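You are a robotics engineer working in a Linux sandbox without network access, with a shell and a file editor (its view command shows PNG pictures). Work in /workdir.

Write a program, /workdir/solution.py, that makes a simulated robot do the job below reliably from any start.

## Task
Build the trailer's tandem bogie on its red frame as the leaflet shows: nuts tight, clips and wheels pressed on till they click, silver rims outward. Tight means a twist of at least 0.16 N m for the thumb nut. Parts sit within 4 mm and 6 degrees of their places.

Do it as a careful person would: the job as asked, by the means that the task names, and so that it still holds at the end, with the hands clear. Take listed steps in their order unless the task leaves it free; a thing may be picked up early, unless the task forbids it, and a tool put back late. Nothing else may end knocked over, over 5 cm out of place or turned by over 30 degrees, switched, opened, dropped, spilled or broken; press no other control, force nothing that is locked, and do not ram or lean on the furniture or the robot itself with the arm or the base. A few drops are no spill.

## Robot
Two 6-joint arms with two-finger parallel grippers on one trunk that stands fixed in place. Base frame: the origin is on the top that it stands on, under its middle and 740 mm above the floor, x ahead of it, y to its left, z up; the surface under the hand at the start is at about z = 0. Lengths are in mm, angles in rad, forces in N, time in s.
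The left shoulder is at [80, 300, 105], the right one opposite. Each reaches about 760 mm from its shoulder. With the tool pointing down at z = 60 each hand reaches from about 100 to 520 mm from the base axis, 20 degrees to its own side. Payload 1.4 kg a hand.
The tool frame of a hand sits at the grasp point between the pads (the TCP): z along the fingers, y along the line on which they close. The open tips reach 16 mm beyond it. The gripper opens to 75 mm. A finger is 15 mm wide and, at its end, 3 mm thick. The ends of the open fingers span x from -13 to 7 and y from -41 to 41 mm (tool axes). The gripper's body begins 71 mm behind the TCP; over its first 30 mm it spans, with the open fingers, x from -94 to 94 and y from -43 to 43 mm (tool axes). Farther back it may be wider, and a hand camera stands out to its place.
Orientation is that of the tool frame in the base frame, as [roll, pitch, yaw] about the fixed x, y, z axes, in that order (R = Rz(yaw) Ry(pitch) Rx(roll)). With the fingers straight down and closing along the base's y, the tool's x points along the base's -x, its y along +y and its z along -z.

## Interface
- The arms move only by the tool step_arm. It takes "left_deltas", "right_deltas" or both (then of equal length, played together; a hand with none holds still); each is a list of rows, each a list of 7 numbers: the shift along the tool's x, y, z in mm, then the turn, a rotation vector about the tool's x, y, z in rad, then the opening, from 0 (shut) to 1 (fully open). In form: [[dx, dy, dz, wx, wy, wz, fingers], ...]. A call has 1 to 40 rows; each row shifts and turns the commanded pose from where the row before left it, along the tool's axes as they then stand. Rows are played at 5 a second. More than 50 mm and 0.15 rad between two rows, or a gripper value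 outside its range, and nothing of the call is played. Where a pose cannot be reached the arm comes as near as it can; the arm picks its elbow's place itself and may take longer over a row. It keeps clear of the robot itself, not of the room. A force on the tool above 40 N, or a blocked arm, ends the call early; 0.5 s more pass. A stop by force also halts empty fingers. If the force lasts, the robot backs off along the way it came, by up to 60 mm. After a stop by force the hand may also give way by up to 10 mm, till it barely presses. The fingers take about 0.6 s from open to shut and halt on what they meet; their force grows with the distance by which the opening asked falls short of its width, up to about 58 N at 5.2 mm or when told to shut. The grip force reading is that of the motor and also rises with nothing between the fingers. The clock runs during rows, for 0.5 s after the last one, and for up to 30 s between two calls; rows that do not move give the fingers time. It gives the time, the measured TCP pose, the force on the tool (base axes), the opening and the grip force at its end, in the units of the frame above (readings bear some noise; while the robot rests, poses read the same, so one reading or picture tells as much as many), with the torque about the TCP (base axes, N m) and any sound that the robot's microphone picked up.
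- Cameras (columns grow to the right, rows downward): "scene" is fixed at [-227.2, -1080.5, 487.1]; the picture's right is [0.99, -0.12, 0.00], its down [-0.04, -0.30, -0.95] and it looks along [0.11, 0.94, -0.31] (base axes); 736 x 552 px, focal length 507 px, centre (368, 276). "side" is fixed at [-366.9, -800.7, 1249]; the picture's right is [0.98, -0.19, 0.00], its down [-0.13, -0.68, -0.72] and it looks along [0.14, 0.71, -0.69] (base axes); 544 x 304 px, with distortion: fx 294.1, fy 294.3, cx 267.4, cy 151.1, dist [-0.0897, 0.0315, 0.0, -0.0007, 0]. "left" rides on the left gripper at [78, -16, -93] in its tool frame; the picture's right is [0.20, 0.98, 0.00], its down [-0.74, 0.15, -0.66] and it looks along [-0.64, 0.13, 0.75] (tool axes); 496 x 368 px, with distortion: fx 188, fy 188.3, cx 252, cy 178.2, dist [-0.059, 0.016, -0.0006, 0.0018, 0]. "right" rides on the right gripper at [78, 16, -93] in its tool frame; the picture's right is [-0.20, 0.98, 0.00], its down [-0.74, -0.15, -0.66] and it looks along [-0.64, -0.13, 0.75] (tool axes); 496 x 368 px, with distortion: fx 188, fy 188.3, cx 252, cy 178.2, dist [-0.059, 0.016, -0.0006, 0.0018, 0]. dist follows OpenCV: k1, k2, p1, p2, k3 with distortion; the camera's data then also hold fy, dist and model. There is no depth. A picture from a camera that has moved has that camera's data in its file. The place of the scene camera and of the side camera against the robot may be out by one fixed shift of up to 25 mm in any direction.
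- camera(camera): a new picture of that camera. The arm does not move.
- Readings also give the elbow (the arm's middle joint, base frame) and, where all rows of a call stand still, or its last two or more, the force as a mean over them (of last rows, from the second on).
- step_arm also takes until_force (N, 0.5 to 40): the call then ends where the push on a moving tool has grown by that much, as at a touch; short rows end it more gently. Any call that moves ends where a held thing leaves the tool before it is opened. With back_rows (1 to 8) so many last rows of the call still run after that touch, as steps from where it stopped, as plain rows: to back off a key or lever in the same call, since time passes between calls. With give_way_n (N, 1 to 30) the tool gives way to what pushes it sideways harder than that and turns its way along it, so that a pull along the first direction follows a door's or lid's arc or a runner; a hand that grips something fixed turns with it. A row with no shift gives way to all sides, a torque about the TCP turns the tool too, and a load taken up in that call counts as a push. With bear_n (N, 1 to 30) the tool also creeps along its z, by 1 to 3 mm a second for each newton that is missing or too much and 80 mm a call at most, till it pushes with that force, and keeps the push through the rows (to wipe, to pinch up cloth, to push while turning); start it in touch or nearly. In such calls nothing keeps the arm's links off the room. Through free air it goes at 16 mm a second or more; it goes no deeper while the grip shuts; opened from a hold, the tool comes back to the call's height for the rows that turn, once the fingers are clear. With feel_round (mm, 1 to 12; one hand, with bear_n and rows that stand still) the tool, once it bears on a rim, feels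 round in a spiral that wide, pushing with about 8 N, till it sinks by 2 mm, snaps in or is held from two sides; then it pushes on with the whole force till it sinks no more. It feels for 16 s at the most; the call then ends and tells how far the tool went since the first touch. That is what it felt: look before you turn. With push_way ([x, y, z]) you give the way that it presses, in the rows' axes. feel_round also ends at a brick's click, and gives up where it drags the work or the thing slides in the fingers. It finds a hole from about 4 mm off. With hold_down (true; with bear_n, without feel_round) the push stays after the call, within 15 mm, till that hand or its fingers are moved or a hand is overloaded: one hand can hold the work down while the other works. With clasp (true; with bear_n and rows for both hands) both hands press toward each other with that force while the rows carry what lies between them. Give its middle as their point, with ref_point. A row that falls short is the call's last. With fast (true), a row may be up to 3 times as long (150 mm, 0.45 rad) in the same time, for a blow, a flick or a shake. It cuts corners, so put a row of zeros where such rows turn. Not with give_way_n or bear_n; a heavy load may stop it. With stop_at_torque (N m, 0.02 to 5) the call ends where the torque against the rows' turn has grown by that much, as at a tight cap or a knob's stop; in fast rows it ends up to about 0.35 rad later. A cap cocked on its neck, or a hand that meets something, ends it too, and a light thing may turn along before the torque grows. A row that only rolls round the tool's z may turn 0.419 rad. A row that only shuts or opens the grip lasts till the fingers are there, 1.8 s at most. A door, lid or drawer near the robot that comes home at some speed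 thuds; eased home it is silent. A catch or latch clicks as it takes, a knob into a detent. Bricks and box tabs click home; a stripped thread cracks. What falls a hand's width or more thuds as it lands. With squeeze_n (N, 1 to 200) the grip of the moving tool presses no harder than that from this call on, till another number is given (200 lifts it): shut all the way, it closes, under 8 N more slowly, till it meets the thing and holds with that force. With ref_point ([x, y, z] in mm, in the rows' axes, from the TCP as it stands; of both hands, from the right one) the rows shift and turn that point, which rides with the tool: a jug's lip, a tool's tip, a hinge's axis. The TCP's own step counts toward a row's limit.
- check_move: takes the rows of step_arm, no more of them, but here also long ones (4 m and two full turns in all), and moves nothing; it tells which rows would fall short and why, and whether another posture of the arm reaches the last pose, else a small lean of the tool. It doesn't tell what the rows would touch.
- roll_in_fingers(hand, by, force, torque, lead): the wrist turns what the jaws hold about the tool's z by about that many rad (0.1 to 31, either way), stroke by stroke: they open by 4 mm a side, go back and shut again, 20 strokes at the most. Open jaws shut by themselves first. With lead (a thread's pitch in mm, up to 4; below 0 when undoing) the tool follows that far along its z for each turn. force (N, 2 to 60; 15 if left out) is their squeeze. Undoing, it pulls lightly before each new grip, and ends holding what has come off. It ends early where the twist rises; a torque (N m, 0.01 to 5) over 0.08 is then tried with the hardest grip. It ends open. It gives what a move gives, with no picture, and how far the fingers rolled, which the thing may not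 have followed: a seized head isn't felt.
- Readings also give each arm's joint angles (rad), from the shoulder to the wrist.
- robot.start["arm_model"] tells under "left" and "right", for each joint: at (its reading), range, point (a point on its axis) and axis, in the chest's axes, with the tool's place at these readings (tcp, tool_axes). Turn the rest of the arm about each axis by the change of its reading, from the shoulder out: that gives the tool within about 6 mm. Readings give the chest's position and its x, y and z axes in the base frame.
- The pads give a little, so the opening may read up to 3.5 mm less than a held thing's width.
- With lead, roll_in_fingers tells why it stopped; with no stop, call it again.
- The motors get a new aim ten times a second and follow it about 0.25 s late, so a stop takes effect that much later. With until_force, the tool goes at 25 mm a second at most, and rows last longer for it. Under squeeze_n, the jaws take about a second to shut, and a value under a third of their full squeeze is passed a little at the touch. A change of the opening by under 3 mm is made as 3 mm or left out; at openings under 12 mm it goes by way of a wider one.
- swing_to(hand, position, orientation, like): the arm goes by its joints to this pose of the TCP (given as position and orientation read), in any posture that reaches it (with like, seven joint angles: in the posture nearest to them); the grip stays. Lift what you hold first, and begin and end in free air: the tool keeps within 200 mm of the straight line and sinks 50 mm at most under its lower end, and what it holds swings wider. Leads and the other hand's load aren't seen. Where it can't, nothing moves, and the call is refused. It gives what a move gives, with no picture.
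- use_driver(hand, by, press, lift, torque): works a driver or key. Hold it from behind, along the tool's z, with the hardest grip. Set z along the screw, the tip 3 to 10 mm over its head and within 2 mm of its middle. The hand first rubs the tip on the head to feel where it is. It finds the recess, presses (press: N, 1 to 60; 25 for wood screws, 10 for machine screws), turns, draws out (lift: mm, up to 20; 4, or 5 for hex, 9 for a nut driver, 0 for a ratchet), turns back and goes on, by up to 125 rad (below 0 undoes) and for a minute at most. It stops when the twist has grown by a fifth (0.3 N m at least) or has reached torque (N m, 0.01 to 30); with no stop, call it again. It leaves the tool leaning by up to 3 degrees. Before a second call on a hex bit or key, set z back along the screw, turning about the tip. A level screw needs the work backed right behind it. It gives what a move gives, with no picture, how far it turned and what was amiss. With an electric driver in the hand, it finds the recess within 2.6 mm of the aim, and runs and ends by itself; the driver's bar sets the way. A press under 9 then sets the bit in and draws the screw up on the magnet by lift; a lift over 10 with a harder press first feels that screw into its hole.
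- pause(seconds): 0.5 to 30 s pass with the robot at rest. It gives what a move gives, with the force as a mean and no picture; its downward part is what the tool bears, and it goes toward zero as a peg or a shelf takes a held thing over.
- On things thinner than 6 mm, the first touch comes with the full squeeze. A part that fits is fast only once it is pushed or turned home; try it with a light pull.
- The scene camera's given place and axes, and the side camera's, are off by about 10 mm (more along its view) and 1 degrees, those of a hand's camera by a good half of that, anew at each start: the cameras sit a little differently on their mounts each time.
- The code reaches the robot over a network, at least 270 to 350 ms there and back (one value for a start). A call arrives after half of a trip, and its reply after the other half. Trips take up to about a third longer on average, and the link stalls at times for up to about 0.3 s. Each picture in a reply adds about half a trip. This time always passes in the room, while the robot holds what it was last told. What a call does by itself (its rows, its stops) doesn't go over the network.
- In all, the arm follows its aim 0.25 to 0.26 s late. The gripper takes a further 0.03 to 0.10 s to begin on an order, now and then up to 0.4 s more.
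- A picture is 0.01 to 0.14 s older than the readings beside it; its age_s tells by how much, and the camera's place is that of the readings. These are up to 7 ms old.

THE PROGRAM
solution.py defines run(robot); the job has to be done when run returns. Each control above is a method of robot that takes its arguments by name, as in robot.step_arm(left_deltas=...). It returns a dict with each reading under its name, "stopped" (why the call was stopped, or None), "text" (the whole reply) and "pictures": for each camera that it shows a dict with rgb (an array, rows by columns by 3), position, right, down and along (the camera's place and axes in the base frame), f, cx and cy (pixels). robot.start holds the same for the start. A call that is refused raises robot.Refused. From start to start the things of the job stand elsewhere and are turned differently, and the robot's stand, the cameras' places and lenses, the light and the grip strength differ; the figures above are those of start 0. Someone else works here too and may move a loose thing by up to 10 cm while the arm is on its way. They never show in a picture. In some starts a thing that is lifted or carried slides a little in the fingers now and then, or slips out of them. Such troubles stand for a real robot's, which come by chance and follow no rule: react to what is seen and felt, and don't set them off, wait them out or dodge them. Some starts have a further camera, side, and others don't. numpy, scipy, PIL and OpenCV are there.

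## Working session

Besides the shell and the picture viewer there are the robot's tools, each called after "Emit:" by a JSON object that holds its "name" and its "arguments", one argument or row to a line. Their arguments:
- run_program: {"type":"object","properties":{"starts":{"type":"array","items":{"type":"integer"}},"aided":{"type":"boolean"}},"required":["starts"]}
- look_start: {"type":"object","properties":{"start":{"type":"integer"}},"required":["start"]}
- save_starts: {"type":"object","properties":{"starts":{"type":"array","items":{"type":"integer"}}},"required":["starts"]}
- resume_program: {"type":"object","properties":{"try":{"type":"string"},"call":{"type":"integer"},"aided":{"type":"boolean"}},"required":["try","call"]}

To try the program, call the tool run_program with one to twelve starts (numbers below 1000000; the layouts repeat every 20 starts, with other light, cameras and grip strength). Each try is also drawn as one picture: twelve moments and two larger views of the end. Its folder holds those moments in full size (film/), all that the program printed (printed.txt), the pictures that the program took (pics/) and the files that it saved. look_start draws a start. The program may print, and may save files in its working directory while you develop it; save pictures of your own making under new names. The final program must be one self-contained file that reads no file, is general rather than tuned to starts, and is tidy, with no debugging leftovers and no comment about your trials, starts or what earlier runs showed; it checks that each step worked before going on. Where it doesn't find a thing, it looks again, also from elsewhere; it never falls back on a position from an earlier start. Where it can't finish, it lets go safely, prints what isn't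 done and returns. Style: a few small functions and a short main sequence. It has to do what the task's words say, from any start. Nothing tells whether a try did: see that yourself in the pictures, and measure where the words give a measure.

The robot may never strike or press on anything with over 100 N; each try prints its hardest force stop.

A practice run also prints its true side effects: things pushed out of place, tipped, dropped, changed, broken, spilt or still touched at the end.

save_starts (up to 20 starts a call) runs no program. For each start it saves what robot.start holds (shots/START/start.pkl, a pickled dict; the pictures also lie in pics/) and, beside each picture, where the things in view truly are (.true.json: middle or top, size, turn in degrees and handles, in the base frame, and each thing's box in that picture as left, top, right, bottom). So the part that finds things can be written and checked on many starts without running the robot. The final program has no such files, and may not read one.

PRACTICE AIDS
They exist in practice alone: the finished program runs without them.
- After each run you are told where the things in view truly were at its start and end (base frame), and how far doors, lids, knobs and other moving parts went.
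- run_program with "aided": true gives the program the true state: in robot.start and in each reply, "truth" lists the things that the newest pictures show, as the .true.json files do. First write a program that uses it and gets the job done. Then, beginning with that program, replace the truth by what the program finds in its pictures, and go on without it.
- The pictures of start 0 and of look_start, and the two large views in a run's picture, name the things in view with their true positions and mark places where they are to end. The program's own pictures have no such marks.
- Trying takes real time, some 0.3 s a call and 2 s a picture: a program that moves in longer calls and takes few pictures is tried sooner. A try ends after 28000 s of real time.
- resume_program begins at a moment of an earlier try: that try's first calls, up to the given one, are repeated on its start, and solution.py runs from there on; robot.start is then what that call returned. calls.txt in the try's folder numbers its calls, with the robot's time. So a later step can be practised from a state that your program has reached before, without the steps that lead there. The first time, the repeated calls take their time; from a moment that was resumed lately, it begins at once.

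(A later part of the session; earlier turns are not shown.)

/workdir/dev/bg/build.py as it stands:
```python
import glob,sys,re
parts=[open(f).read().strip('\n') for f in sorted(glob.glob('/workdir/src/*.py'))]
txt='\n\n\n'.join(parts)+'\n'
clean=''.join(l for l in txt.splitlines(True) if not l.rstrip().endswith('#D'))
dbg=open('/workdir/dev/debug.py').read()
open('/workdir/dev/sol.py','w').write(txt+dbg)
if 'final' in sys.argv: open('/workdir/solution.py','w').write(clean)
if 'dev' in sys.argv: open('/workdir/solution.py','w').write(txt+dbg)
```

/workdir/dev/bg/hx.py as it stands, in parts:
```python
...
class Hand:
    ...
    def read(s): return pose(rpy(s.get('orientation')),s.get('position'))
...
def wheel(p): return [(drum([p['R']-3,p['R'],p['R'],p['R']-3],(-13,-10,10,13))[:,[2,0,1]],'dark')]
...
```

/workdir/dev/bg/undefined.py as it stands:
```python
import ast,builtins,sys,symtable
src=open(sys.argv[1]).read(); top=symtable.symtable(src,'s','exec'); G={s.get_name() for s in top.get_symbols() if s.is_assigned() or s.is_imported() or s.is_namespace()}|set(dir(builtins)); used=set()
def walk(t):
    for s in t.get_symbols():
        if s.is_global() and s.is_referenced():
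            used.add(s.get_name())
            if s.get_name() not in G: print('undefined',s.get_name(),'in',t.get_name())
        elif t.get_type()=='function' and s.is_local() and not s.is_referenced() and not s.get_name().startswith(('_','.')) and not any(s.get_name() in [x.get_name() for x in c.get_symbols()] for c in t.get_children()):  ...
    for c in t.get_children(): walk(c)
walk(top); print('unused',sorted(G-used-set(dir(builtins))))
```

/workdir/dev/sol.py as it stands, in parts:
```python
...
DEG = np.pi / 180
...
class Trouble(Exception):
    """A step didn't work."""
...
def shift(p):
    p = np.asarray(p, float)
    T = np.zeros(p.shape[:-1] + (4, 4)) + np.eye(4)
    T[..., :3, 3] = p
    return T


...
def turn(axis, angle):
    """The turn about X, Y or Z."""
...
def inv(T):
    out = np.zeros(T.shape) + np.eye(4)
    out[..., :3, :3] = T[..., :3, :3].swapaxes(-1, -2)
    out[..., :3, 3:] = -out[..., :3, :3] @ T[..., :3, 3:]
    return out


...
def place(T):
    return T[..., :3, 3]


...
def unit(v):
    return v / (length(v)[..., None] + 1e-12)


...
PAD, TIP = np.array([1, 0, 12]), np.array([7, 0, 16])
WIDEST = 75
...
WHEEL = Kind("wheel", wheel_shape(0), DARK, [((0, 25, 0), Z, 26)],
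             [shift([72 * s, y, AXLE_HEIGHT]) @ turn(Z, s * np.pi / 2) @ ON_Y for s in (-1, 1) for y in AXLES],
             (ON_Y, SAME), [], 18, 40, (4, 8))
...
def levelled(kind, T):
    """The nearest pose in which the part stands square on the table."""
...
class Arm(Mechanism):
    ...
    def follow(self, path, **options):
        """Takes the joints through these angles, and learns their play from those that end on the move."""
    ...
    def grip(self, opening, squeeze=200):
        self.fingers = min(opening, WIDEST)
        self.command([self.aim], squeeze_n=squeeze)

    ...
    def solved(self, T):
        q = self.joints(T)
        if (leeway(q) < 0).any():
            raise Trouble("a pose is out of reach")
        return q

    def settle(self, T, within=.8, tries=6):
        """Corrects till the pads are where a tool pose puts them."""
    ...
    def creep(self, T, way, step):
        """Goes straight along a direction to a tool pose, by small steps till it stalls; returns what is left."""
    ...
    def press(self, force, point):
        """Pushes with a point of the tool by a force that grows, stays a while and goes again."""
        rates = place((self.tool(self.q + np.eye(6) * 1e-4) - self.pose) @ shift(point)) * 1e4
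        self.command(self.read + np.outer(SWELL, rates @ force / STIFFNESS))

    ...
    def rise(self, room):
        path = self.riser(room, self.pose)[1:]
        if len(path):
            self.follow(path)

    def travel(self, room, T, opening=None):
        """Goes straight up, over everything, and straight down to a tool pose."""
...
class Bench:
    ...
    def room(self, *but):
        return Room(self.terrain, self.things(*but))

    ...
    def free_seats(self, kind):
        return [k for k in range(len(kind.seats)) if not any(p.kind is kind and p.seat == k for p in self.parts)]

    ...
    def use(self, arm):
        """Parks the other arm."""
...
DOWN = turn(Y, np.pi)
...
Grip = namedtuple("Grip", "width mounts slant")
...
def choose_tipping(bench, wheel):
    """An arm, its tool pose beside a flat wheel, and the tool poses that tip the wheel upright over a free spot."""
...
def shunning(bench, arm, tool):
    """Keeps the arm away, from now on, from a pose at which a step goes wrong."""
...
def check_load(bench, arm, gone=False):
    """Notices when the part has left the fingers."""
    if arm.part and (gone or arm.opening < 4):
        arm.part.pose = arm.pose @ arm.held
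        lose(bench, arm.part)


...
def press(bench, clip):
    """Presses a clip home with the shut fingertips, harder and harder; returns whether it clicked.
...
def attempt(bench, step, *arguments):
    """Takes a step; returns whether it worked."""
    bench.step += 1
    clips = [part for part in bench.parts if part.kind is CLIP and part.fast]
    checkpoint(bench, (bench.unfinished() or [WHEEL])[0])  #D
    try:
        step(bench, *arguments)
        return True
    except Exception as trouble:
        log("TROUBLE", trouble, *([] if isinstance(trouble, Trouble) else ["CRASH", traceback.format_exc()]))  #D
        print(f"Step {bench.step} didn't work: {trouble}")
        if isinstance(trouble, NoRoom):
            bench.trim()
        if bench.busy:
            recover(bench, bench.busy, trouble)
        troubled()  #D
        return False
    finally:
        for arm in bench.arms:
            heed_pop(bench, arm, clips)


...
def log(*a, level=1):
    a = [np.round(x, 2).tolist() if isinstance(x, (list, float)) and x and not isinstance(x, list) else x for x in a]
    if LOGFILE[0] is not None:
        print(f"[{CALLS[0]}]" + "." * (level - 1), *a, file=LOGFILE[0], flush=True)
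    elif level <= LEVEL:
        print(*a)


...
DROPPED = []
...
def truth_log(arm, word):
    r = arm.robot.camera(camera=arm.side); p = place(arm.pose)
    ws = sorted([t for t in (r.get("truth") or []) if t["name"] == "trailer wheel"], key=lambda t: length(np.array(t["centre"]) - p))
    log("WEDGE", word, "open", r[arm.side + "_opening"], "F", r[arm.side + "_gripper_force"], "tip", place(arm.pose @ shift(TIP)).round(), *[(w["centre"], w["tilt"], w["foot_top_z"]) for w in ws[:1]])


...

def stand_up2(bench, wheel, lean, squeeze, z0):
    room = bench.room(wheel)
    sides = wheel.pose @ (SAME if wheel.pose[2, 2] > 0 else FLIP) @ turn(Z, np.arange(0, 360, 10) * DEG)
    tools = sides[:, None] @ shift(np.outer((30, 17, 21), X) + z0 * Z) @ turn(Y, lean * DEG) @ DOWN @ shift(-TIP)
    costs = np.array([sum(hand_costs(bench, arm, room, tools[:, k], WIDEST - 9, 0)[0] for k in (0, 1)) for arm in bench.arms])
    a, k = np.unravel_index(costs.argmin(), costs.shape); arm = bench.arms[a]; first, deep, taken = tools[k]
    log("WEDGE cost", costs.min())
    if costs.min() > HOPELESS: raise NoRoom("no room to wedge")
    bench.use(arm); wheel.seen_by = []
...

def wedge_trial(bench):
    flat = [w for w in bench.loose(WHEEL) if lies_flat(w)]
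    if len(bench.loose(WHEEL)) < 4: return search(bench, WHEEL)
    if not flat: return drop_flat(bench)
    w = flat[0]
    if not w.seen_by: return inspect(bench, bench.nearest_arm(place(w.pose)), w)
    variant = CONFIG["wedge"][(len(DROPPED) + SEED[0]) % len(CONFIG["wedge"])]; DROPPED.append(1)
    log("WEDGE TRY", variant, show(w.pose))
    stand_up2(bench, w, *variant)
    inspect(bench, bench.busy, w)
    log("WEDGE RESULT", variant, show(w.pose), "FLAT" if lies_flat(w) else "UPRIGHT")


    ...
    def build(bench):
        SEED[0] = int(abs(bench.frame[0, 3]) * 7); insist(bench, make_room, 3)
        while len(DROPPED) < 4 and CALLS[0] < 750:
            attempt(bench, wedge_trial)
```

```bash
cd /workdir/dev; python - <<'EOF'
s=open('debug.py').read()
s=s.replace('''    r = arm.robot.camera(camera=arm.side); p = place(arm.pose)
''','''    r = {**arm.robot.pause(seconds=.5), **arm.robot.camera(camera=arm.side)}; p = place(arm.pose)
''').replace('r[arm.side + "_opening"]','r.get(arm.side + "_opening")').replace('r[arm.side + "_gripper_force"]','r.get(arm.side + "_gripper_force")')
s=s.replace("while len(DROPPED) < 4 and","while len(DROPPED) < 6 and").replace("CALLS[0] < 750","CALLS[0] < 850")
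s=s.replace('''        print(f"Step''','''        0 and print(f"Step''')
open('debug.py','w').write(s)
EOF
python build.py dev; python undefined.py sol.py | grep -v "unused local"; grep -h "WEDGE cost" ../runs/051_start*/log.txt | awk '{printf "%s ", $4}'
```

```text
unused ['AXLE_HEIGHT', 'PICS', 'os']
1.13 2.23 2.22 2.63 7.96 7.62 3.8 7.03 1.6 1.12 1.6 1.61 1.87 2.16 2.09 1.21 1.6 1.61 1.12 1.61 2.18 1.61 1.12 1.61 1.12 7.41 4.36 4.24 2.74 3.62 3.63 3.66 1.14 1.62 1.63 1.64 4.2 1.12 1.61 1.6 
```

Emit:
{"name": "run_program", "arguments": {
  "starts": [3,4,6,7,8,9],
  "aided": true
}}

```text
start 3: the program ran to its end; ended at 606 s after 277 calls; force stops 0; side effects: none; picture: runs/052_start3/film.png
truly, at the start (base frame, mm): bogie frame middle [362.0, -78.0, 35.0], turned -87.0 degrees; leaf spring middle [528.0, 354.0, 11.0], turned 107.0 degrees; clamp washer middle [474.0, 18.0, 4.0], turned -28.0 degrees; leaf spring middle [392.0, 384.0, 11.0], turned 127.0 degrees; clamp washer middle [523.0, -15.0, 4.0], turned 42.0 degrees; axle middle [553.0, -423.0, 16.0], turned 46.0 degrees; axle middle [370.0, -215.0, 16.0], turned 3.0 degrees; thumb nut middle [178.0, 190.0, 6.0], turned -55.0 degrees; thumb nut middle [231.0, 183.0, 6.0], turned -34.0 degrees; trailer wheel middle [366.0, 183.0, 50.0], turned -95.0 degrees; trailer wheel middle [230.0, -287.0, 50.0], turned -79.0 degrees; trailer wheel middle [361.0, 125.0, 50.0], turned -95.0 degrees; trailer wheel middle [240.0, -344.0, 50.0], turned -79.0 degrees; axle clip middle [271.0, 30.0, 7.0], turned -120.0 degrees; axle clip middle [552.0, 213.0, 7.0], turned -22.0 degrees; axle clip middle [424.0, 18.0, 7.0], turned -177.0 degrees
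truly, at the end (base frame, mm): bogie frame middle [362.0, -78.0, 35.0], turned -87.0 degrees; leaf spring middle [528.0, 354.0, 11.0], turned 107.0 degrees; clamp washer middle [474.0, 18.0, 4.0], turned -28.0 degrees; clamp washer middle [523.0, -15.0, 4.0], turned 42.0 degrees; axle middle [553.0, -423.0, 16.0], turned 46.0 degrees; axle middle [370.0, -215.0, 16.0], turned 3.0 degrees; thumb nut middle [178.0, 190.0, 6.0], turned -55.0 degrees; thumb nut middle [233.0, 192.0, 6.0], turned -13.0 degrees; trailer wheel middle [368.0, 183.0, 50.0], turned 173.0 degrees; trailer wheel middle [230.0, -287.0, 50.0], turned -79.0 degrees; trailer wheel middle [283.0, 167.0, 13.0], turned 144.0 degrees; trailer wheel middle [240.0, -344.0, 50.0], turned -79.0 degrees; axle clip middle [271.0, 30.0, 7.0], turned -120.0 degrees; axle clip middle [552.0, 213.0, 7.0], turned -22.0 degrees; axle clip middle [424.0, 18.0, 7.0], turned -177.0 degrees; axle clip middle [559.0, 281.0, 7.0], turned -99.0 degrees
Step 5 didn't work: the wheel isn't where it was
Step 8 didn't work: stopped in row 6 (left hand): the held thing left the tool; the commanded pose is now the measured one
Step 11 didn't work: stopped in row 9 (left hand): the held thing left the tool; the commanded pose is now the measured one
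Step 14 didn't work: stopped in row 6 (left hand): the held thing left the tool; the commanded pose is now the measured one
Step 17 didn't work: the wheel isn't where it was
Step 20 didn't work: the wheel isn't where it was
Not done: leaf springs, washers, thumb nuts, axles, clips, wheels
cpu 198 calls 277 troubles 6

start 4: the program ran to its end; ended at 684 s after 342 calls; force stops 0; side effects: none; picture: runs/052_start4/film.png
truly, at the start (base frame, mm): bogie frame middle [309.0, -134.0, 35.0], turned 117.0 degrees; leaf spring middle [483.0, 320.0, 11.0], turned -140.0 degrees; clamp washer middle [321.0, 66.0, 4.0], turned 52.0 degrees; leaf spring middle [537.0, 173.0, 11.0], turned -176.0 degrees; clamp washer middle [337.0, 452.0, 4.0], turned 106.0 degrees; axle middle [214.0, -403.0, 16.0], turned 147.0 degrees; axle middle [497.0, -299.0, 23.0], turned -90.0 degrees; thumb nut middle [310.0, 381.0, 6.0], turned 35.0 degrees; thumb nut middle [391.0, 99.0, 6.0], turned 164.0 degrees; trailer wheel middle [239.0, 214.0, 50.0], turned -91.0 degrees; trailer wheel middle [350.0, -277.0, 50.0], turned -91.0 degrees; trailer wheel middle [239.0, 156.0, 50.0], turned -91.0 degrees; trailer wheel middle [349.0, -335.0, 50.0], turned -91.0 degrees; axle clip middle [246.0, -2.0, 7.0], turned 97.0 degrees; axle clip middle [524.0, 3.0, 7.0], turned 153.0 degrees; axle clip middle [320.0, 316.0, 7.0], turned -53.0 degrees
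truly, at the end (base frame, mm): bogie frame middle [309.0, -132.0, 35.0], turned 116.0 degrees; leaf spring middle [483.0, 320.0, 11.0], turned -140.0 degrees; clamp washer middle [323.0, 71.0, 4.0], turned 61.0 degrees; leaf spring middle [537.0, 173.0, 11.0], turned -176.0 degrees; clamp washer middle [337.0, 452.0, 4.0], turned 106.0 degrees; axle middle [214.0, -403.0, 16.0], turned 147.0 degrees; axle middle [497.0, -299.0, 23.0], turned -90.0 degrees; thumb nut middle [310.0, 381.0, 6.0], turned 35.0 degrees; thumb nut middle [391.0, 99.0, 6.0], turned 164.0 degrees; trailer wheel middle [239.0, 214.0, 50.0], turned 19.0 degrees; trailer wheel middle [350.0, -277.0, 50.0], turned -91.0 degrees; trailer wheel middle [333.0, -10.0, 13.0], turned 155.0 degrees; trailer wheel middle [349.0, -335.0, 50.0], turned -91.0 degrees; axle clip middle [82.0, 93.0, 7.0], turned 16.0 degrees; axle clip middle [524.0, 3.0, 7.0], turned 153.0 degrees; axle clip middle [320.0, 316.0, 7.0], turned -53.0 degrees
Step 5 didn't work: the wheel isn't where it was
Step 8 didn't work: stopped in row 6 (left hand): the held thing left the tool; the commanded pose is now the measured one
Step 11 didn't work: the wheel isn't where it was
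Step 14 didn't work: stopped in row 1 (left hand): the held thing left the tool; the commanded pose is now the measured one
Step 16 didn't work: stopped in row 5 (right hand): the held thing left the tool; the commanded pose is now the measured one
Step 19 didn't work: the wheel isn't where it was
Not done: leaf springs, washers, thumb nuts, axles, clips, wheels
cpu 190 calls 342 troubles 6

start 6: the program ran to its end; ended at 537 s after 267 calls; force stops 0; side effects: none; picture: runs/052_start6/film.png
truly, at the start (base frame, mm): bogie frame middle [241.0, -81.0, 35.0], turned 119.0 degrees; leaf spring middle [639.0, 328.0, 15.0], turned 83.0 degrees; clamp washer middle [441.0, 5.0, 4.0], turned -55.0 degrees; leaf spring middle [463.0, 96.0, 20.0], turned -48.0 degrees; clamp washer middle [602.0, 224.0, 4.0], turned 79.0 degrees; axle middle [435.0, -324.0, 23.0], turned -101.0 degrees; axle middle [482.0, -333.0, 23.0], turned -101.0 degrees; thumb nut middle [403.0, 323.0, 6.0], turned 139.0 degrees; trailer wheel middle [280.0, 207.0, 50.0], turned -64.0 degrees; trailer wheel middle [264.0, -287.0, 50.0], turned -91.0 degrees; trailer wheel middle [305.0, 155.0, 50.0], turned -64.0 degrees; trailer wheel middle [263.0, -345.0, 50.0], turned -91.0 degrees; axle clip middle [348.0, 393.0, 7.0], turned -159.0 degrees; axle clip middle [396.0, 69.0, 7.0], turned 102.0 degrees; axle clip middle [370.0, -243.0, 7.0], turned -114.0 degrees; axle clip middle [495.0, -160.0, 7.0], turned -59.0 degrees
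truly, at the end (base frame, mm): bogie frame middle [241.0, -81.0, 35.0], turned 119.0 degrees; leaf spring middle [639.0, 328.0, 15.0], turned 83.0 degrees; clamp washer middle [451.0, 47.0, 4.0], turned -84.0 degrees; leaf spring middle [462.0, 98.0, 20.0], turned -56.0 degrees; axle middle [435.0, -324.0, 23.0], turned -102.0 degrees; axle middle [482.0, -333.0, 23.0], turned -101.0 degrees; thumb nut middle [277.0, 71.0, 6.0], turned -49.0 degrees; trailer wheel middle [280.0, 207.0, 50.0], turned -64.0 degrees; trailer wheel middle [408.0, 13.0, 13.0], turned -7.0 degrees; trailer wheel middle [305.0, 155.0, 50.0], turned -64.0 degrees; trailer wheel middle [263.0, -345.0, 50.0], turned 87.0 degrees; axle clip middle [396.0, 69.0, 7.0], turned 102.0 degrees; axle clip middle [370.0, -243.0, 7.0], turned -114.0 degrees; peg board middle [504.0, 131.0, 8.0], turned -92.0 degrees; yellow plug middle [100.0, 572.0, 6.0], turned -90.0 degrees; blue plug middle [190.0, 572.0, 6.0], turned -90.0 degrees
Step 5 didn't work: the wheel isn't where it was
Step 8 didn't work: stopped in row 7 (right hand): the held thing left the tool; the commanded pose is now the measured one
Step 11 didn't work: stopped in row 1 (right hand): the held thing left the tool; the commanded pose is now the measured one
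Step 13 didn't work: stopped in row 1 (right hand): the held thing left the tool; the commanded pose is now the measured one
Step 15 didn't work: stopped in row 7 (right hand): the held thing left the tool; the commanded pose is now the measured one
Step 18 didn't work: stopped in row 7 (right hand): the held thing left the tool; the commanded pose is now the measured one
Not done: leaf springs, washers, thumb nuts, axles, clips, wheels
cpu 175 calls 267 troubles 6

start 7: the program ran to its end; ended at 692 s after 342 calls; force stops 0; side effects: none; picture: runs/052_start7/film.png
truly, at the start (base frame, mm): bogie frame middle [277.0, -17.0, 35.0], turned -93.0 degrees; leaf spring middle [377.0, 275.0, 26.0], turned 22.0 degrees; clamp washer middle [108.0, 116.0, 4.0], turned 87.0 degrees; leaf spring middle [376.0, 441.0, 11.0], turned -105.0 degrees; clamp washer middle [581.0, 263.0, 4.0], turned 19.0 degrees; axle middle [384.0, -119.0, 16.0], turned 179.0 degrees; axle middle [271.0, -308.0, 16.0], turned -146.0 degrees; thumb nut middle [462.0, 54.0, 6.0], turned -147.0 degrees; trailer wheel middle [262.0, 249.0, 50.0], turned -82.0 degrees; trailer wheel middle [163.0, -136.0, 50.0], turned -104.0 degrees; trailer wheel middle [270.0, 192.0, 50.0], turned -82.0 degrees; trailer wheel middle [149.0, -192.0, 50.0], turned -104.0 degrees; axle clip middle [530.0, 306.0, 7.0], turned -157.0 degrees; axle clip middle [485.0, 154.0, 7.0], turned 147.0 degrees; axle clip middle [454.0, 353.0, 7.0], turned -52.0 degrees; axle clip middle [280.0, -134.0, 7.0], turned -20.0 degrees
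truly, at the end (base frame, mm): 
Step 5 didn't work: stopped in row 5 (left hand): the held thing left the tool; the commanded pose is now the measured one
Step 8 didn't work: stopped in row 5 (left hand): the held thing left the tool; the commanded pose is now the measured one
Step 14 didn't work: stopped in row 1 (left hand): the held thing left the tool; the commanded pose is now the measured one
Step 16 didn't work: the fingers met something
Step 18 didn't work: stopped in row 6 (left hand): the held thing left the tool; the commanded pose is now the measured one
Not done: leaf springs, washers, thumb nuts, axles, clips, wheels
cpu 204 calls 342 troubles 5

start 8: the program ran to its end; ended at 649 s after 316 calls; force stops 0; side effects: none; picture: runs/052_start8/film.png
truly, at the start (base frame, mm): bogie frame middle [453.0, -30.0, 35.0], turned -4.0 degrees; leaf spring middle [434.0, 440.0, 11.0], turned 113.0 degrees; leaf spring middle [325.0, 386.0, 11.0], turned -169.0 degrees; clamp washer middle [250.0, 36.0, 4.0], turned 51.0 degrees; axle middle [142.0, -73.0, 16.0], turned 158.0 degrees; axle middle [405.0, -302.0, 23.0], turned -99.0 degrees; thumb nut middle [620.0, 244.0, 6.0], turned -79.0 degrees; thumb nut middle [501.0, 237.0, 16.0], turned -126.0 degrees; trailer wheel middle [321.0, 226.0, 50.0], turned -91.0 degrees; trailer wheel middle [217.0, -251.0, 50.0], turned -57.0 degrees; trailer wheel middle [321.0, 168.0, 50.0], turned -91.0 degrees; trailer wheel middle [248.0, -299.0, 50.0], turned -57.0 degrees; axle clip middle [296.0, 33.0, 7.0], turned -16.0 degrees; axle clip middle [401.0, 226.0, 7.0], turned 93.0 degrees; axle clip middle [421.0, -201.0, 7.0], turned 146.0 degrees; axle clip middle [450.0,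 228.0, 17.0], turned 127.0 degrees
truly, at the end (base frame, mm): bogie frame middle [417.0, -31.0, 35.0], turned -6.0 degrees; leaf spring middle [434.0, 440.0, 11.0], turned 113.0 degrees; clamp washer middle [239.0, 260.0, 4.0], turned -176.0 degrees; clamp washer middle [250.0, 36.0, 4.0], turned 51.0 degrees; axle middle [142.0, -73.0, 16.0], turned 158.0 degrees; axle middle [405.0, -302.0, 23.0], turned -99.0 degrees; thumb nut middle [501.0, 237.0, 16.0], turned -126.0 degrees; trailer wheel middle [321.0, 226.0, 50.0], turned -91.0 degrees; trailer wheel middle [217.0, -251.0, 50.0], turned -58.0 degrees; trailer wheel middle [321.0, 168.0, 50.0], turned -91.0 degrees; trailer wheel middle [274.0, -65.0, 13.0], turned 31.0 degrees; axle clip middle [296.0, 33.0, 7.0], turned -16.0 degrees; axle clip middle [401.0, 226.0, 7.0], turned 93.0 degrees; axle clip middle [421.0, -201.0, 7.0], turned 146.0 degrees; axle clip middle [450.0, 228.0, 17.0], turned 127.0 degrees; wheel cradle middle [321.0, 197.0, 11.0], turned -91.0 degrees
Step 5 didn't work: stopped in row 7 (right hand): the held thing left the tool; the commanded pose is now the measured one
Step 8 didn't work: stopped in row 1 (right hand): the held thing left the tool; the commanded pose is now the measured one
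Step 10 didn't work: stopped in row 7 (right hand): the held thing left the tool; the commanded pose is now the measured one
Step 13 didn't work: stopped in row 7 (left hand): the held thing left the tool; the commanded pose is now the measured one
Step 16 didn't work: stopped in row 6 (right hand): the held thing left the tool; the commanded pose is now the measured one
Step 19 didn't work: stopped in row 1 (right hand): the held thing left the tool; the commanded pose is now the measured one
Not done: leaf springs, washers, thumb nuts, axles, clips, wheels
cpu 183 calls 316 troubles 6

start 9: the program ran to its end; ended at 604 s after 298 calls; force stops 0; side effects: none; picture: runs/052_start9/film.png
truly, at the start (base frame, mm): bogie frame middle [254.0, -120.0, 35.0], turned 80.0 degrees; leaf spring middle [287.0, 301.0, 11.0], turned -105.0 degrees; clamp washer middle [530.0, -97.0, 4.0], turned 117.0 degrees; leaf spring middle [546.0, 118.0, 7.0], turned 170.0 degrees; clamp washer middle [406.0, 183.0, 4.0], turned 145.0 degrees; axle middle [432.0, -283.0, 23.0], turned -69.0 degrees; axle middle [477.0, -266.0, 23.0], turned -69.0 degrees; thumb nut middle [293.0, 28.0, 6.0], turned -37.0 degrees; thumb nut middle [565.0, 229.0, 6.0], turned -138.0 degrees; trailer wheel middle [284.0, 194.0, 50.0], turned -107.0 degrees; trailer wheel middle [294.0, -292.0, 50.0], turned -87.0 degrees; trailer wheel middle [268.0, 139.0, 50.0], turned -107.0 degrees; trailer wheel middle [297.0, -350.0, 50.0], turned -87.0 degrees; axle clip middle [468.0, 213.0, 17.0], turned 47.0 degrees; axle clip middle [359.0, 54.0, 7.0], turned 114.0 degrees; axle clip middle [408.0, 224.0, 7.0], turned 154.0 degrees
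truly, at the end (base frame, mm): bogie frame middle [254.0, -120.0, 35.0], turned 80.0 degrees; leaf spring middle [287.0, 301.0, 11.0], turned -105.0 degrees; clamp washer middle [530.0, -97.0, 4.0], turned 117.0 degrees; leaf spring middle [546.0, 118.0, 7.0], turned 170.0 degrees; clamp washer middle [406.0, 183.0, 4.0], turned 145.0 degrees; axle middle [432.0, -283.0, 23.0], turned -69.0 degrees; axle middle [477.0, -266.0, 23.0], turned -69.0 degrees; thumb nut middle [293.0, 28.0, 6.0], turned -37.0 degrees; trailer wheel middle [284.0, 194.0, 50.0], turned -107.0 degrees; trailer wheel middle [294.0, -292.0, 50.0], turned -85.0 degrees; trailer wheel middle [268.0, 139.0, 50.0], turned -107.0 degrees; trailer wheel middle [415.0, 65.0, 13.0], turned -20.0 degrees; axle clip middle [333.0, 89.0, 7.0], turned 123.0 degrees; axle clip middle [511.0, -17.0, 7.0], turned -96.0 degrees; wheel cradle middle [276.0, 167.0, 11.0], turned -107.0 degrees; peg board middle [487.0, 148.0, 8.0], turned -85.0 degrees
Step 5 didn't work: the wheel isn't where it was
Step 8 didn't work: stopped in row 1 (right hand): the held thing left the tool; the commanded pose is now the measured one
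Step 10 didn't work: stopped in row 6 (right hand): the held thing left the tool; the commanded pose is now the measured one
Step 13 didn't work: stopped in row 6 (left hand): the held thing left the tool; the commanded pose is now the measured one
Step 16 didn't work: the wheel isn't where it was
Step 19 didn't work: stopped in row 1 (left hand): the held thing left the tool; the commanded pose is now the measured one
Not done: leaf springs, washers, thumb nuts, axles, clips, wheels
cpu 175 calls 298 troubles 6
```

```bash
cd /workdir/dev; for s in 7 8 3; do echo "== $s"; grep "WEDGE\|TROUBLE" ../runs/052_start$s/log.txt | grep -v "WEDGE cost" | sed 's/WEDGE //; s/stopped in //; s/; the commanded.*//; s/\.0//g' | cut -c1-130; done
```

```text
== 7
[121] TRY [30, 5, 0] (244.9,380.1,12.3 yaw -170 z [0, -0, -1])
[135] before open 75.1 F 0.1 tip [233. 391.  12.] ([266, 367, 13], 180, [0, 26])
[138] wedged open 73.1 F 6 tip [233. 391.  12.] ([266, 366, 13], 180, [0, 26])
[140] TROUBLE row 5 (left hand): the held thing left the tool
[154] TRY [25, 8, -2] (245.7,378.3,12.7 yaw -136 z [0, -0, -1])
[168] before open 75.1 F 0 tip [236. 392.  11.] ([265, 365, 13], 180, [0, 26])
[171] wedged open 73.4 F 7.6 tip [236. 392.  11.] ([266, 364, 13], 180, [0, 26])
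[173] TROUBLE row 5 (left hand): the held thing left the tool
[187] TRY [30, 20, 0] (246.2,374.6,13.1 yaw 30 z [-0, -0, -1])
[200] before open 75.1 F 0.5 tip [241. 389.  13.] ([265, 360, 13], 180, [0, 26])
[203] wedged open 73.6 F 19.4 tip [241. 389.  13.] ([265, 360, 13], 180, [0, 26])
[206] risen open 73.6 F 18.7 tip [241. 390.  55.] ([265, 360, 55], 180, [41, 68])
[210] hover open 73.6 F 18.9 tip [469.  -3.  84.] ([468, -20, 61], 91, [12, 111])
[217] low open 73.6 F 18.5 tip [472.  -6.  68.] ([472, -22, 46], 90, [-4, 95])
[220] opened open 75.1 F 0.2 tip [474.  -7.  70.] ([471, -25, 43], 90, [-4, 90])
[228] tested open 0 F 39 tip [474.  -6.  99.] ([471, -25, 43], 90, [-4, 90])
[234] RESULT [30, 20, 0] (468.7,-9.4,44.2 yaw 60 z [0.87, -0.5, -01]) UPRIGHT
[266] TRY [30, 12, 0] (322.5,144.9,11.7 yaw -139 z [0, 0, -1])
[286] before open 74.7 F 0.1 tip [306. 141.  12.] ([336, 134, 13], 180, [0, 26])
[288] TROUBLE row 1 (left hand): the held thing left the tool
[295] TRY [30, 5, 0] (347.3,150.6,11.8 yaw -84 z [-0, -0, -1])
[311] TROUBLE the fingers met something
[321] TRY [25, 8, -2] (347.1,150.5,12.2 yaw -84 z [0, 0, -1])
[335] before open 74.5 F 0.2 tip [332. 147.  10.] ([360, 140, 13], 180, [0, 27])
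[338] wedged open 73.1 F 8.7 tip [332. 146.  10.] ([362, 139, 13], 180, [0, 26])
[340] TROUBLE row 6 (left hand): the held thing left the tool
== 8
[132] TRY [25, 8, -2] (255.3,-66.5,14.4 yaw 96 z [-0, -0, 1])
[149] before open 74.7 F 0.6 tip [243. -54.  13.] ([262, -68, 13], 0, [0, 26])
[152] wedged open 71.3 F 5.8 tip [244. -54.  13.] ([263, -69, 13], 0, [0, 26])
[154] TROUBLE row 7 (right hand): the held thing left the tool
[169] TRY [30, 20, 0] (264.4,-71.5,14.1 yaw -148 z [-0, -0, 1])
[183] before open 75 F 0 tip [271. -87.  14.] ([267, -68, 13], 0, [0, 26])
[185] TROUBLE row 1 (right hand): the held thing left the tool
[192] TRY [30, 12, 0] (255.7,-47.5,14.4 yaw -112 z [0, -0, 1])
[205] before open 74.7 F 0.3 tip [260. -64.  14.] ([258, -44, 13], 0, [0, 26])
[208] wedged open 72.2 F 7.8 tip [261. -63.  14.] ([258, -42, 13], 0, [0, 26])
[210] TROUBLE row 7 (right hand): the held thing left the tool
[225] TRY [30, 5, 0] (252.5,-40.5,14.7 yaw 77 z [0, -0, 1])
[242] before open 75 F 0.1 tip [258. -25.  15.] ([254, -45, 13], 0, [0, 26])
[245] wedged open 72.8 F 4 tip [258. -25.  15.] ([253, -46, 13], 0, [0, 26])
[247] TROUBLE row 7 (left hand): the held thing left the tool
[264] TRY [25, 8, -2] (249.5,-40.5,14.4 yaw 163 z [-0, -0, 1])
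[278] before open 75 F 0.2 tip [234. -33.  12.] ([257, -43, 13], 0, [0, 26])
[281] wedged open 74.1 F 11.2 tip [235. -33.  13.] ([257, -42, 13], 0, [0, 26])
[283] TROUBLE row 6 (right hand): the held thing left the tool
[298] TRY [30, 20, 0] (255.3,-44,14.4 yaw -125 z [-0, -01, 1])
[311] before open 74.7 F 0.9 tip [246. -30.  15.] ([261, -47, 13], 0, [0, 26])
[313] TROUBLE row 1 (right hand): the held thing left the tool
== 3
[85] TRY [30, 20, 0] (217.1,112,12.9 yaw -47 z [-0, 0, 1])
[98] before open 75 F 0.1 tip [203. 103.  13.] ([215, 116, 13], 0, [0, 26])
[101] wedged open 0 F 22 tip [203. 102.  12.] ([234, 127, 13], 0, [0, 26])
[104] risen open 0 F 22 tip [203. 102.  56.] ([234, 127, 13], 0, [0, 26])
[104] TROUBLE the wheel isn't where it was
[117] TRY [30, 12, 0] (240.5,121.9,12.9 yaw -170 z [-0, 0, 1])
[132] before open 74.5 F 1.1 tip [227. 111.  13.] ([237, 127, 13], 0, [0, 26])
[135] wedged open 73 F 8 tip [227. 111.  12.] ([238, 127, 13], 0, [0, 26])
[137] TROUBLE row 6 (left hand): the held thing left the tool
[151] TRY [30, 5, 0] (246.1,123.8,12.8 yaw 125 z [-0, -0, 1])
[168] before open 75 F 0.5 tip [247. 141.  13.] ([238, 124, 13], 0, [0, 26])
[171] wedged open 74.5 F 4.3 tip [247. 140.  13.] ([238, 124, 13], 0, [0, 26])
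[173] TROUBLE row 9 (left hand): the held thing left the tool
[187] TRY [25, 8, -2] (244.8,128.6,14 yaw 129 z [-0, -0, 1])
[203] before open 74.5 F 0.1 tip [228. 127.  12.] ([242, 133, 18], 8, [-3, 40])
[206] wedged open 71.5 F 9.8 tip [228. 127.  12.] ([243, 133, 18], 8, [-3, 40])
[208] TROUBLE row 6 (left hand): the held thing left the tool
[222] TRY [30, 20, 0] (252.4,130,15.6 yaw 69 z [0, -0, 1])
[236] before open 75 F 0.2 tip [244. 115.  15.] ([248, 136, 19], 8, [-3, 40])
[239] wedged open 0 F 26 tip [245. 115.  16.] ([261, 153, 19], 9, [-2, 40])
[242] risen open 0 F 25.4 tip [244. 115.  45.] ([261, 154, 19], 9, [-3, 40])
[242] TROUBLE the wheel isn't where it was
[256] TRY [30, 12, 0] (269.7,146.9,16.3 yaw -174 z [0, -0, 1])
[270] before open 75 F 0 tip [256. 137.  16.] ([267, 156, 19], 9, [-1, 39])
[273] wedged open 0 F 32.8 tip [257. 137.  17.] ([283, 167, 13], 0, [0, 26])
[276] risen open 0 F 33.5 tip [258. 137. 140.] ([283, 167, 13], 0, [0, 26])
[276] TROUBLE the wheel isn't where it was
```

```bash
cd /workdir/dev; python - <<'EOF'
s=open('debug.py').read()
i=s.index('def stand_up2('); j=s.index('def wedge_trial(')
s=s[:i]+'''def stand_up2(bench, wheel, lean, squeeze, gap):
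    global WEDGE
    WEDGE = shift([21, 0, -9]) @ turn(Y, lean * DEG) @ DOWN @ shift(-TIP)
    arm, tool, tipping = choose_tipping(bench, wheel)
    bench.use(arm); wheel.seen_by = []
    way = unit(tool[:3, 0] * [1, 1, 0]); taken = shift(9 * way) @ tool
    start = shift((9 - gap) * way) @ tool
    with shunning(bench, arm, tool):
        arm.travel(bench.room(), shift(35 * Z) @ start, WIDEST)
        arm.settle(shift(35 * Z) @ start, 1.5)
        left = arm.creep(start, -Z, 7)
        if gap < 3 and left > 2:
            arm.press(-25 * Z, TIP); left = arm.creep(start, -Z, 7)
        log("WEDGE left", left)
        if left > 5: raise Trouble("the fingers met something")
        arm.settle(start, 1.2, 3)
        if gap > 3: arm.creep(shift(13 * way) @ tool, way, 3)
        truth_log(arm, "before")
        arm.grip(0, squeeze)
        truth_log(arm, "wedged")
        arm.part, arm.held, arm.grasp = wheel, inv(taken) @ wheel.pose, Grip(WIDEST, False, 0)
        arm.taken, wheel.bound = arm.held, bench.free_seats(WHEEL)[0]
        arm.travel(bench.room(), tipping[0])
        check_load(bench, arm)
    arm.follow(arm.solved(tipping[1:]))
    tool = tipping[-1]
    for hard in (30, 200, 200, None):
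        truth_log(arm, "low")
        arm.part = None; wheel.pose = levelled(WHEEL, tool @ arm.held)
        arm.grip(WIDEST)
        truth_log(arm, "opened")
        arm.creep(shift(15 * Z) @ tool, Z, 10)
        arm.grip(0, 6)
        truth_log(arm, "tested")
        if arm.opening < 40 or hard is None: break
        arm.creep(tool, -Z, 7)
        with suppress(Trouble): arm.grip(0, hard)
    arm.grip(WIDEST)
    arm.rise(bench.room())


'''+s[j:]
open('debug.py','w').write(s)
EOF
echo '{"troubles":9,"calls":1000,"flat":0,"wedge":[[0,12,9],[-4,12,9],[-2,12,-3],[-4,20,9],[-2,6,9]]}' > config.json
python build.py dev; python undefined.py sol.py | grep -v "unused local"
```

```text
unused ['AXLE_HEIGHT', 'PICS', 'os']
```

Emit:
{"name": "run_program", "arguments": {
  "starts": [3,4,7,8,9,22],
  "aided": true
}}

```text
start 3: the program ran to its end; ended at 737 s after 332 calls; force stops 0; side effects: none; picture: runs/053_start3/film.png
truly, at the start (base frame, mm): bogie frame middle [362.0, -78.0, 35.0], turned -87.0 degrees; leaf spring middle [528.0, 354.0, 11.0], turned 107.0 degrees; clamp washer middle [474.0, 18.0, 4.0], turned -28.0 degrees; leaf spring middle [392.0, 384.0, 11.0], turned 127.0 degrees; clamp washer middle [523.0, -15.0, 4.0], turned 42.0 degrees; axle middle [553.0, -423.0, 16.0], turned 46.0 degrees; axle middle [370.0, -215.0, 16.0], turned 3.0 degrees; thumb nut middle [178.0, 190.0, 6.0], turned -55.0 degrees; thumb nut middle [231.0, 183.0, 6.0], turned -34.0 degrees; trailer wheel middle [366.0, 183.0, 50.0], turned -95.0 degrees; trailer wheel middle [230.0, -287.0, 50.0], turned -79.0 degrees; trailer wheel middle [361.0, 125.0, 50.0], turned -95.0 degrees; trailer wheel middle [240.0, -344.0, 50.0], turned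 -79.0 degrees; axle clip middle [271.0, 30.0, 7.0], turned -120.0 degrees; axle clip middle [552.0, 213.0, 7.0], turned -22.0 degrees; axle clip middle [424.0, 18.0, 7.0], turned -177.0 degrees
truly, at the end (base frame, mm): bogie frame middle [362.0, -78.0, 35.0], turned -87.0 degrees; leaf spring middle [528.0, 354.0, 11.0], turned 107.0 degrees; clamp washer middle [474.0, 18.0, 4.0], turned -28.0 degrees; leaf spring middle [392.0, 384.0, 11.0], turned 127.0 degrees; clamp washer middle [523.0, -15.0, 4.0], turned 42.0 degrees; axle middle [553.0, -423.0, 16.0], turned 46.0 degrees; axle middle [370.0, -215.0, 16.0], turned 3.0 degrees; thumb nut middle [178.0, 190.0, 6.0], turned -55.0 degrees; thumb nut middle [293.0, 160.0, 6.0], turned -26.0 degrees; trailer wheel middle [366.0, 183.0, 50.0], turned 68.0 degrees; trailer wheel middle [230.0, -287.0, 50.0], turned -79.0 degrees; trailer wheel middle [141.0, 51.0, 13.0], turned -42.0 degrees; trailer wheel middle [240.0, -344.0, 50.0], turned -79.0 degrees; axle clip middle [264.0, 31.0, 7.0], turned -118.0 degrees; axle clip middle [552.0, 213.0, 7.0], turned -22.0 degrees; axle clip middle [424.0, 18.0, 7.0], turned -177.0 degrees
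Step 8 didn't work: stopped in row 18 (left hand): the held thing left the tool; the commanded pose is now the measured one
Step 11 didn't work: stopped in row 6 (right hand): the held thing left the tool; the commanded pose is now the measured one
Step 14 didn't work: stopped in row 25 (right hand): the held thing left the tool; the commanded pose is now the measured one
Step 17 didn't work: stopped in row 7 (left hand): the held thing left the tool; the commanded pose is now the measured one
Step 20 didn't work: no room to stand the wheel up
Not done: leaf springs, washers, thumb nuts, axles, clips, wheels
cpu 188 calls 332 troubles 5

start 4: the program ran to its end; ended at 362 s after 176 calls; force stops 0; side effects: none; picture: runs/053_start4/film.png
truly, at the start (base frame, mm): bogie frame middle [309.0, -134.0, 35.0], turned 117.0 degrees; leaf spring middle [483.0, 320.0, 11.0], turned -140.0 degrees; clamp washer middle [321.0, 66.0, 4.0], turned 52.0 degrees; leaf spring middle [537.0, 173.0, 11.0], turned -176.0 degrees; clamp washer middle [337.0, 452.0, 4.0], turned 106.0 degrees; axle middle [214.0, -403.0, 16.0], turned 147.0 degrees; axle middle [497.0, -299.0, 23.0], turned -90.0 degrees; thumb nut middle [310.0, 381.0, 6.0], turned 35.0 degrees; thumb nut middle [391.0, 99.0, 6.0], turned 164.0 degrees; trailer wheel middle [239.0, 214.0, 50.0], turned -91.0 degrees; trailer wheel middle [350.0, -277.0, 50.0], turned -91.0 degrees; trailer wheel middle [239.0, 156.0, 50.0], turned -91.0 degrees; trailer wheel middle [349.0, -335.0, 50.0], turned -91.0 degrees; axle clip middle [246.0, -2.0, 7.0], turned 97.0 degrees; axle clip middle [524.0, 3.0, 7.0], turned 153.0 degrees; axle clip middle [320.0, 316.0, 7.0], turned -53.0 degrees
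truly, at the end (base frame, mm): bogie frame middle [307.0, -131.0, 35.0], turned 116.0 degrees; leaf spring middle [483.0, 320.0, 11.0], turned -140.0 degrees; clamp washer middle [317.0, 82.0, 4.0], turned 61.0 degrees; leaf spring middle [537.0, 173.0, 11.0], turned -176.0 degrees; axle middle [214.0, -403.0, 16.0], turned 147.0 degrees; axle middle [497.0, -299.0, 23.0], turned -90.0 degrees; thumb nut middle [310.0, 381.0, 6.0], turned 35.0 degrees; thumb nut middle [391.0, 99.0, 6.0], turned 164.0 degrees; trailer wheel middle [305.0, 29.0, 13.0], turned 98.0 degrees; trailer wheel middle [350.0, -277.0, 50.0], turned -91.0 degrees; trailer wheel middle [239.0, 156.0, 50.0], turned -96.0 degrees; trailer wheel middle [349.0, -335.0, 50.0], turned -91.0 degrees; axle clip middle [246.0, -2.0, 7.0], turned 97.0 degrees; axle clip middle [524.0, 3.0, 7.0], turned 153.0 degrees; axle clip middle [320.0, 316.0, 7.0], turned -53.0 degrees; axle clip middle [262.0, 83.0, 7.0], turned 123.0 degrees
Step 5 didn't work: stopped in row 6 (right hand): the held thing left the tool; the commanded pose is now the measured one
Step 8 didn't work: no room to stand the wheel up
Step 9 didn't work: no room to stand the wheel up
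Step 10 didn't work: no room to stand the wheel up
Step 11 didn't work: no room to stand the wheel up
Step 12 didn't work: no room to stand the wheel up
Not done: leaf springs, washers, thumb nuts, axles, clips, wheels
cpu 135 calls 176 troubles 6

start 7: the program ran to its end; ended at 745 s after 347 calls; force stops 0; side effects: none; picture: runs/053_start7/film.png
truly, at the start (base frame, mm): bogie frame middle [277.0, -17.0, 35.0], turned -93.0 degrees; leaf spring middle [377.0, 275.0, 26.0], turned 22.0 degrees; clamp washer middle [108.0, 116.0, 4.0], turned 87.0 degrees; leaf spring middle [376.0, 441.0, 11.0], turned -105.0 degrees; clamp washer middle [581.0, 263.0, 4.0], turned 19.0 degrees; axle middle [384.0, -119.0, 16.0], turned 179.0 degrees; axle middle [271.0, -308.0, 16.0], turned -146.0 degrees; thumb nut middle [462.0, 54.0, 6.0], turned -147.0 degrees; trailer wheel middle [262.0, 249.0, 50.0], turned -82.0 degrees; trailer wheel middle [163.0, -136.0, 50.0], turned -104.0 degrees; trailer wheel middle [270.0, 192.0, 50.0], turned -82.0 degrees; trailer wheel middle [149.0, -192.0, 50.0], turned -104.0 degrees; axle clip middle [530.0, 306.0, 7.0], turned -157.0 degrees; axle clip middle [485.0, 154.0, 7.0], turned 147.0 degrees; axle clip middle [454.0, 353.0, 7.0], turned -52.0 degrees; axle clip middle [280.0, -134.0, 7.0], turned -20.0 degrees
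truly, at the end (base frame, mm): bogie frame middle [278.0, -17.0, 35.0], turned -93.0 degrees; leaf spring middle [378.0, 276.0, 26.0], turned 24.0 degrees; clamp washer middle [108.0, 116.0, 4.0], turned 87.0 degrees; leaf spring middle [376.0, 441.0, 11.0], turned -105.0 degrees; clamp washer middle [581.0, 263.0, 4.0], turned 19.0 degrees; axle middle [384.0, -119.0, 16.0], turned 179.0 degrees; axle middle [271.0, -308.0, 16.0], turned -146.0 degrees; thumb nut middle [462.0, 54.0, 6.0], turned -147.0 degrees; thumb nut middle [247.0, 110.0, 6.0], turned -179.0 degrees; trailer wheel middle [562.0, -337.0, 13.0], turned 56.0 degrees; trailer wheel middle [163.0, -136.0, 50.0], turned -104.0 degrees; trailer wheel middle [317.0, 359.0, 13.0], turned 129.0 degrees; trailer wheel middle [149.0, -192.0, 50.0], turned -104.0 degrees; axle clip middle [530.0, 306.0, 7.0], turned -157.0 degrees; axle clip middle [485.0, 154.0, 7.0], turned 147.0 degrees; axle clip middle [454.0, 353.0, 7.0], turned -52.0 degrees
Step 4 didn't work: the wheel isn't where it was
Step 7 didn't work: no room to stand the wheel up
Step 8 didn't work: stopped in row 12 (left hand): the held thing left the tool; the commanded pose is now the measured one
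Step 11 didn't work: no room to stand the wheel up
Step 12 didn't work: stopped in row 1 (left hand): the held thing left the tool; the commanded pose is now the measured one
Step 16 didn't work: stopped in row 4 (right hand): the held thing left the tool; the commanded pose is now the measured one
Step 18 didn't work: no room to stand the wheel up
Not done: leaf springs, washers, thumb nuts, axles, clips, wheels
cpu 195 calls 347 troubles 7

start 8: the program ran to its end; ended at 733 s after 361 calls; force stops 0; side effects: none; picture: runs/053_start8/film.png
truly, at the start (base frame, mm): bogie frame middle [453.0, -30.0, 35.0], turned -4.0 degrees; leaf spring middle [434.0, 440.0, 11.0], turned 113.0 degrees; leaf spring middle [325.0, 386.0, 11.0], turned -169.0 degrees; clamp washer middle [250.0, 36.0, 4.0], turned 51.0 degrees; axle middle [142.0, -73.0, 16.0], turned 158.0 degrees; axle middle [405.0, -302.0, 23.0], turned -99.0 degrees; thumb nut middle [620.0, 244.0, 6.0], turned -79.0 degrees; thumb nut middle [501.0, 237.0, 16.0], turned -126.0 degrees; trailer wheel middle [321.0, 226.0, 50.0], turned -91.0 degrees; trailer wheel middle [217.0, -251.0, 50.0], turned -57.0 degrees; trailer wheel middle [321.0, 168.0, 50.0], turned -91.0 degrees; trailer wheel middle [248.0, -299.0, 50.0], turned -57.0 degrees; axle clip middle [296.0, 33.0, 7.0], turned -16.0 degrees; axle clip middle [401.0, 226.0, 7.0], turned 93.0 degrees; axle clip middle [421.0, -201.0, 7.0], turned 146.0 degrees; axle clip middle [450.0, 228.0, 17.0], turned 127.0 degrees
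truly, at the end (base frame, mm): bogie frame middle [417.0, -30.0, 35.0], turned -5.0 degrees; leaf spring middle [434.0, 440.0, 11.0], turned 113.0 degrees; clamp washer middle [239.0, 260.0, 4.0], turned -176.0 degrees; clamp washer middle [250.0, 36.0, 4.0], turned 51.0 degrees; axle middle [142.0, -73.0, 16.0], turned 158.0 degrees; axle middle [405.0, -302.0, 23.0], turned -99.0 degrees; thumb nut middle [501.0, 237.0, 16.0], turned -126.0 degrees; trailer wheel middle [321.0, 226.0, 50.0], turned -90.0 degrees; trailer wheel middle [292.0, -195.0, 43.0], turned 80.0 degrees; trailer wheel middle [321.0, 168.0, 50.0], turned 179.0 degrees; trailer wheel middle [248.0, -299.0, 50.0], turned 125.0 degrees; axle clip middle [267.0, 96.0, 7.0], turned -26.0 degrees; axle clip middle [401.0, 226.0, 7.0], turned 93.0 degrees; axle clip middle [421.0, -201.0, 7.0], turned 146.0 degrees; axle clip middle [450.0, 228.0, 17.0], turned 127.0 degrees; wheel cradle middle [233.0, -275.0, 11.0], turned -57.0 degrees
Step 9 didn't work: the wheel isn't where it was
Step 12 didn't work: no room to stand the wheel up
Step 13 didn't work: no room to stand the wheel up
Step 14 didn't work: stopped in row 1 (right hand): the held thing left the tool; the commanded pose is now the measured one
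Not done: leaf springs, washers, thumb nuts, axles, clips, wheels
cpu 166 calls 361 troubles 4

start 9: the program ran to its end; ended at 477 s after 234 calls; force stops 0; side effects: none; picture: runs/053_start9/film.png
truly, at the start (base frame, mm): bogie frame middle [254.0, -120.0, 35.0], turned 80.0 degrees; leaf spring middle [287.0, 301.0, 11.0], turned -105.0 degrees; clamp washer middle [530.0, -97.0, 4.0], turned 117.0 degrees; leaf spring middle [546.0, 118.0, 7.0], turned 170.0 degrees; clamp washer middle [406.0, 183.0, 4.0], turned 145.0 degrees; axle middle [432.0, -283.0, 23.0], turned -69.0 degrees; axle middle [477.0, -266.0, 23.0], turned -69.0 degrees; thumb nut middle [293.0, 28.0, 6.0], turned -37.0 degrees; thumb nut middle [565.0, 229.0, 6.0], turned -138.0 degrees; trailer wheel middle [284.0, 194.0, 50.0], turned -107.0 degrees; trailer wheel middle [294.0, -292.0, 50.0], turned -87.0 degrees; trailer wheel middle [268.0, 139.0, 50.0], turned -107.0 degrees; trailer wheel middle [297.0, -350.0, 50.0], turned -87.0 degrees; axle clip middle [468.0, 213.0, 17.0], turned 47.0 degrees; axle clip middle [359.0, 54.0, 7.0], turned 114.0 degrees; axle clip middle [408.0, 224.0, 7.0], turned 154.0 degrees
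truly, at the end (base frame, mm): bogie frame middle [254.0, -120.0, 35.0], turned 80.0 degrees; leaf spring middle [287.0, 301.0, 11.0], turned -105.0 degrees; leaf spring middle [546.0, 118.0, 7.0], turned 170.0 degrees; axle middle [432.0, -283.0, 23.0], turned -69.0 degrees; axle middle [477.0, -266.0, 23.0], turned -69.0 degrees; thumb nut middle [291.0, 31.0, 6.0], turned -34.0 degrees; trailer wheel middle [284.0, 194.0, 50.0], turned -107.0 degrees; trailer wheel middle [174.0, 82.0, 43.0], turned -150.0 degrees; trailer wheel middle [268.0, 139.0, 50.0], turned -107.0 degrees; trailer wheel middle [293.0, 390.0, 13.0], turned 36.0 degrees; spring rest middle [430.0, 300.0, 12.0], turned -90.0 degrees; model fire extinguisher middle [290.0, -485.0, 22.0], turned -90.0 degrees; wheel cradle middle [276.0, 167.0, 11.0], turned -107.0 degrees; blue plug middle [190.0, 572.0, 6.0], turned -90.0 degrees; model toolbox middle [285.0, -538.0, 16.0], turned -90.0 degrees; tail lamp middle [292.0, -600.0, 20.0], turned -90.0 degrees
Step 8 didn't work: the wheel isn't where it was
Step 11 didn't work: no room to stand the wheel up
Step 12 didn't work: no room to stand the wheel up
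Step 13 didn't work: no room to stand the wheel up
Step 14 didn't work: no room to stand the wheel up
Not done: leaf springs, washers, thumb nuts, axles, clips, wheels
cpu 148 calls 234 troubles 5

start 22: the program ran to its end; ended at 320 s after 155 calls; force stops 0; side effects: none; picture: runs/053_start22/film.png
truly, at the start (base frame, mm): bogie frame middle [191.0, -101.0, 35.0], turned 16.0 degrees; leaf spring middle [228.0, 308.0, 11.0], turned -19.0 degrees; clamp washer middle [318.0, 317.0, 4.0], turned 103.0 degrees; leaf spring middle [548.0, 223.0, 11.0], turned 125.0 degrees; clamp washer middle [358.0, 182.0, 4.0], turned -116.0 degrees; axle middle [362.0, -305.0, 23.0], turned -100.0 degrees; axle middle [357.0, -108.0, 16.0], turned 78.0 degrees; thumb nut middle [420.0, -134.0, 6.0], turned 89.0 degrees; thumb nut middle [286.0, 69.0, 6.0], turned 108.0 degrees; trailer wheel middle [173.0, 142.0, 50.0], turned -64.0 degrees; trailer wheel middle [238.0, -292.0, 50.0], turned -115.0 degrees; trailer wheel middle [198.0, 90.0, 50.0], turned -64.0 degrees; trailer wheel middle [214.0, -345.0, 50.0], turned -115.0 degrees; axle clip middle [420.0, 19.0, 7.0], turned -99.0 degrees; axle clip middle [465.0, 264.0, 7.0], turned -171.0 degrees; axle clip middle [489.0, 396.0, 7.0], turned -61.0 degrees
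truly, at the end (base frame, mm): 
Step 6 didn't work: no room to stand the wheel up
Step 7 didn't work: no room to stand the wheel up
Step 8 didn't work: no room to stand the wheel up
Step 9 didn't work: no room to stand the wheel up
Step 10 didn't work: no room to stand the wheel up
Not done: leaf springs, washers, thumb nuts, axles, clips, wheels
cpu 126 calls 155 troubles 5
```

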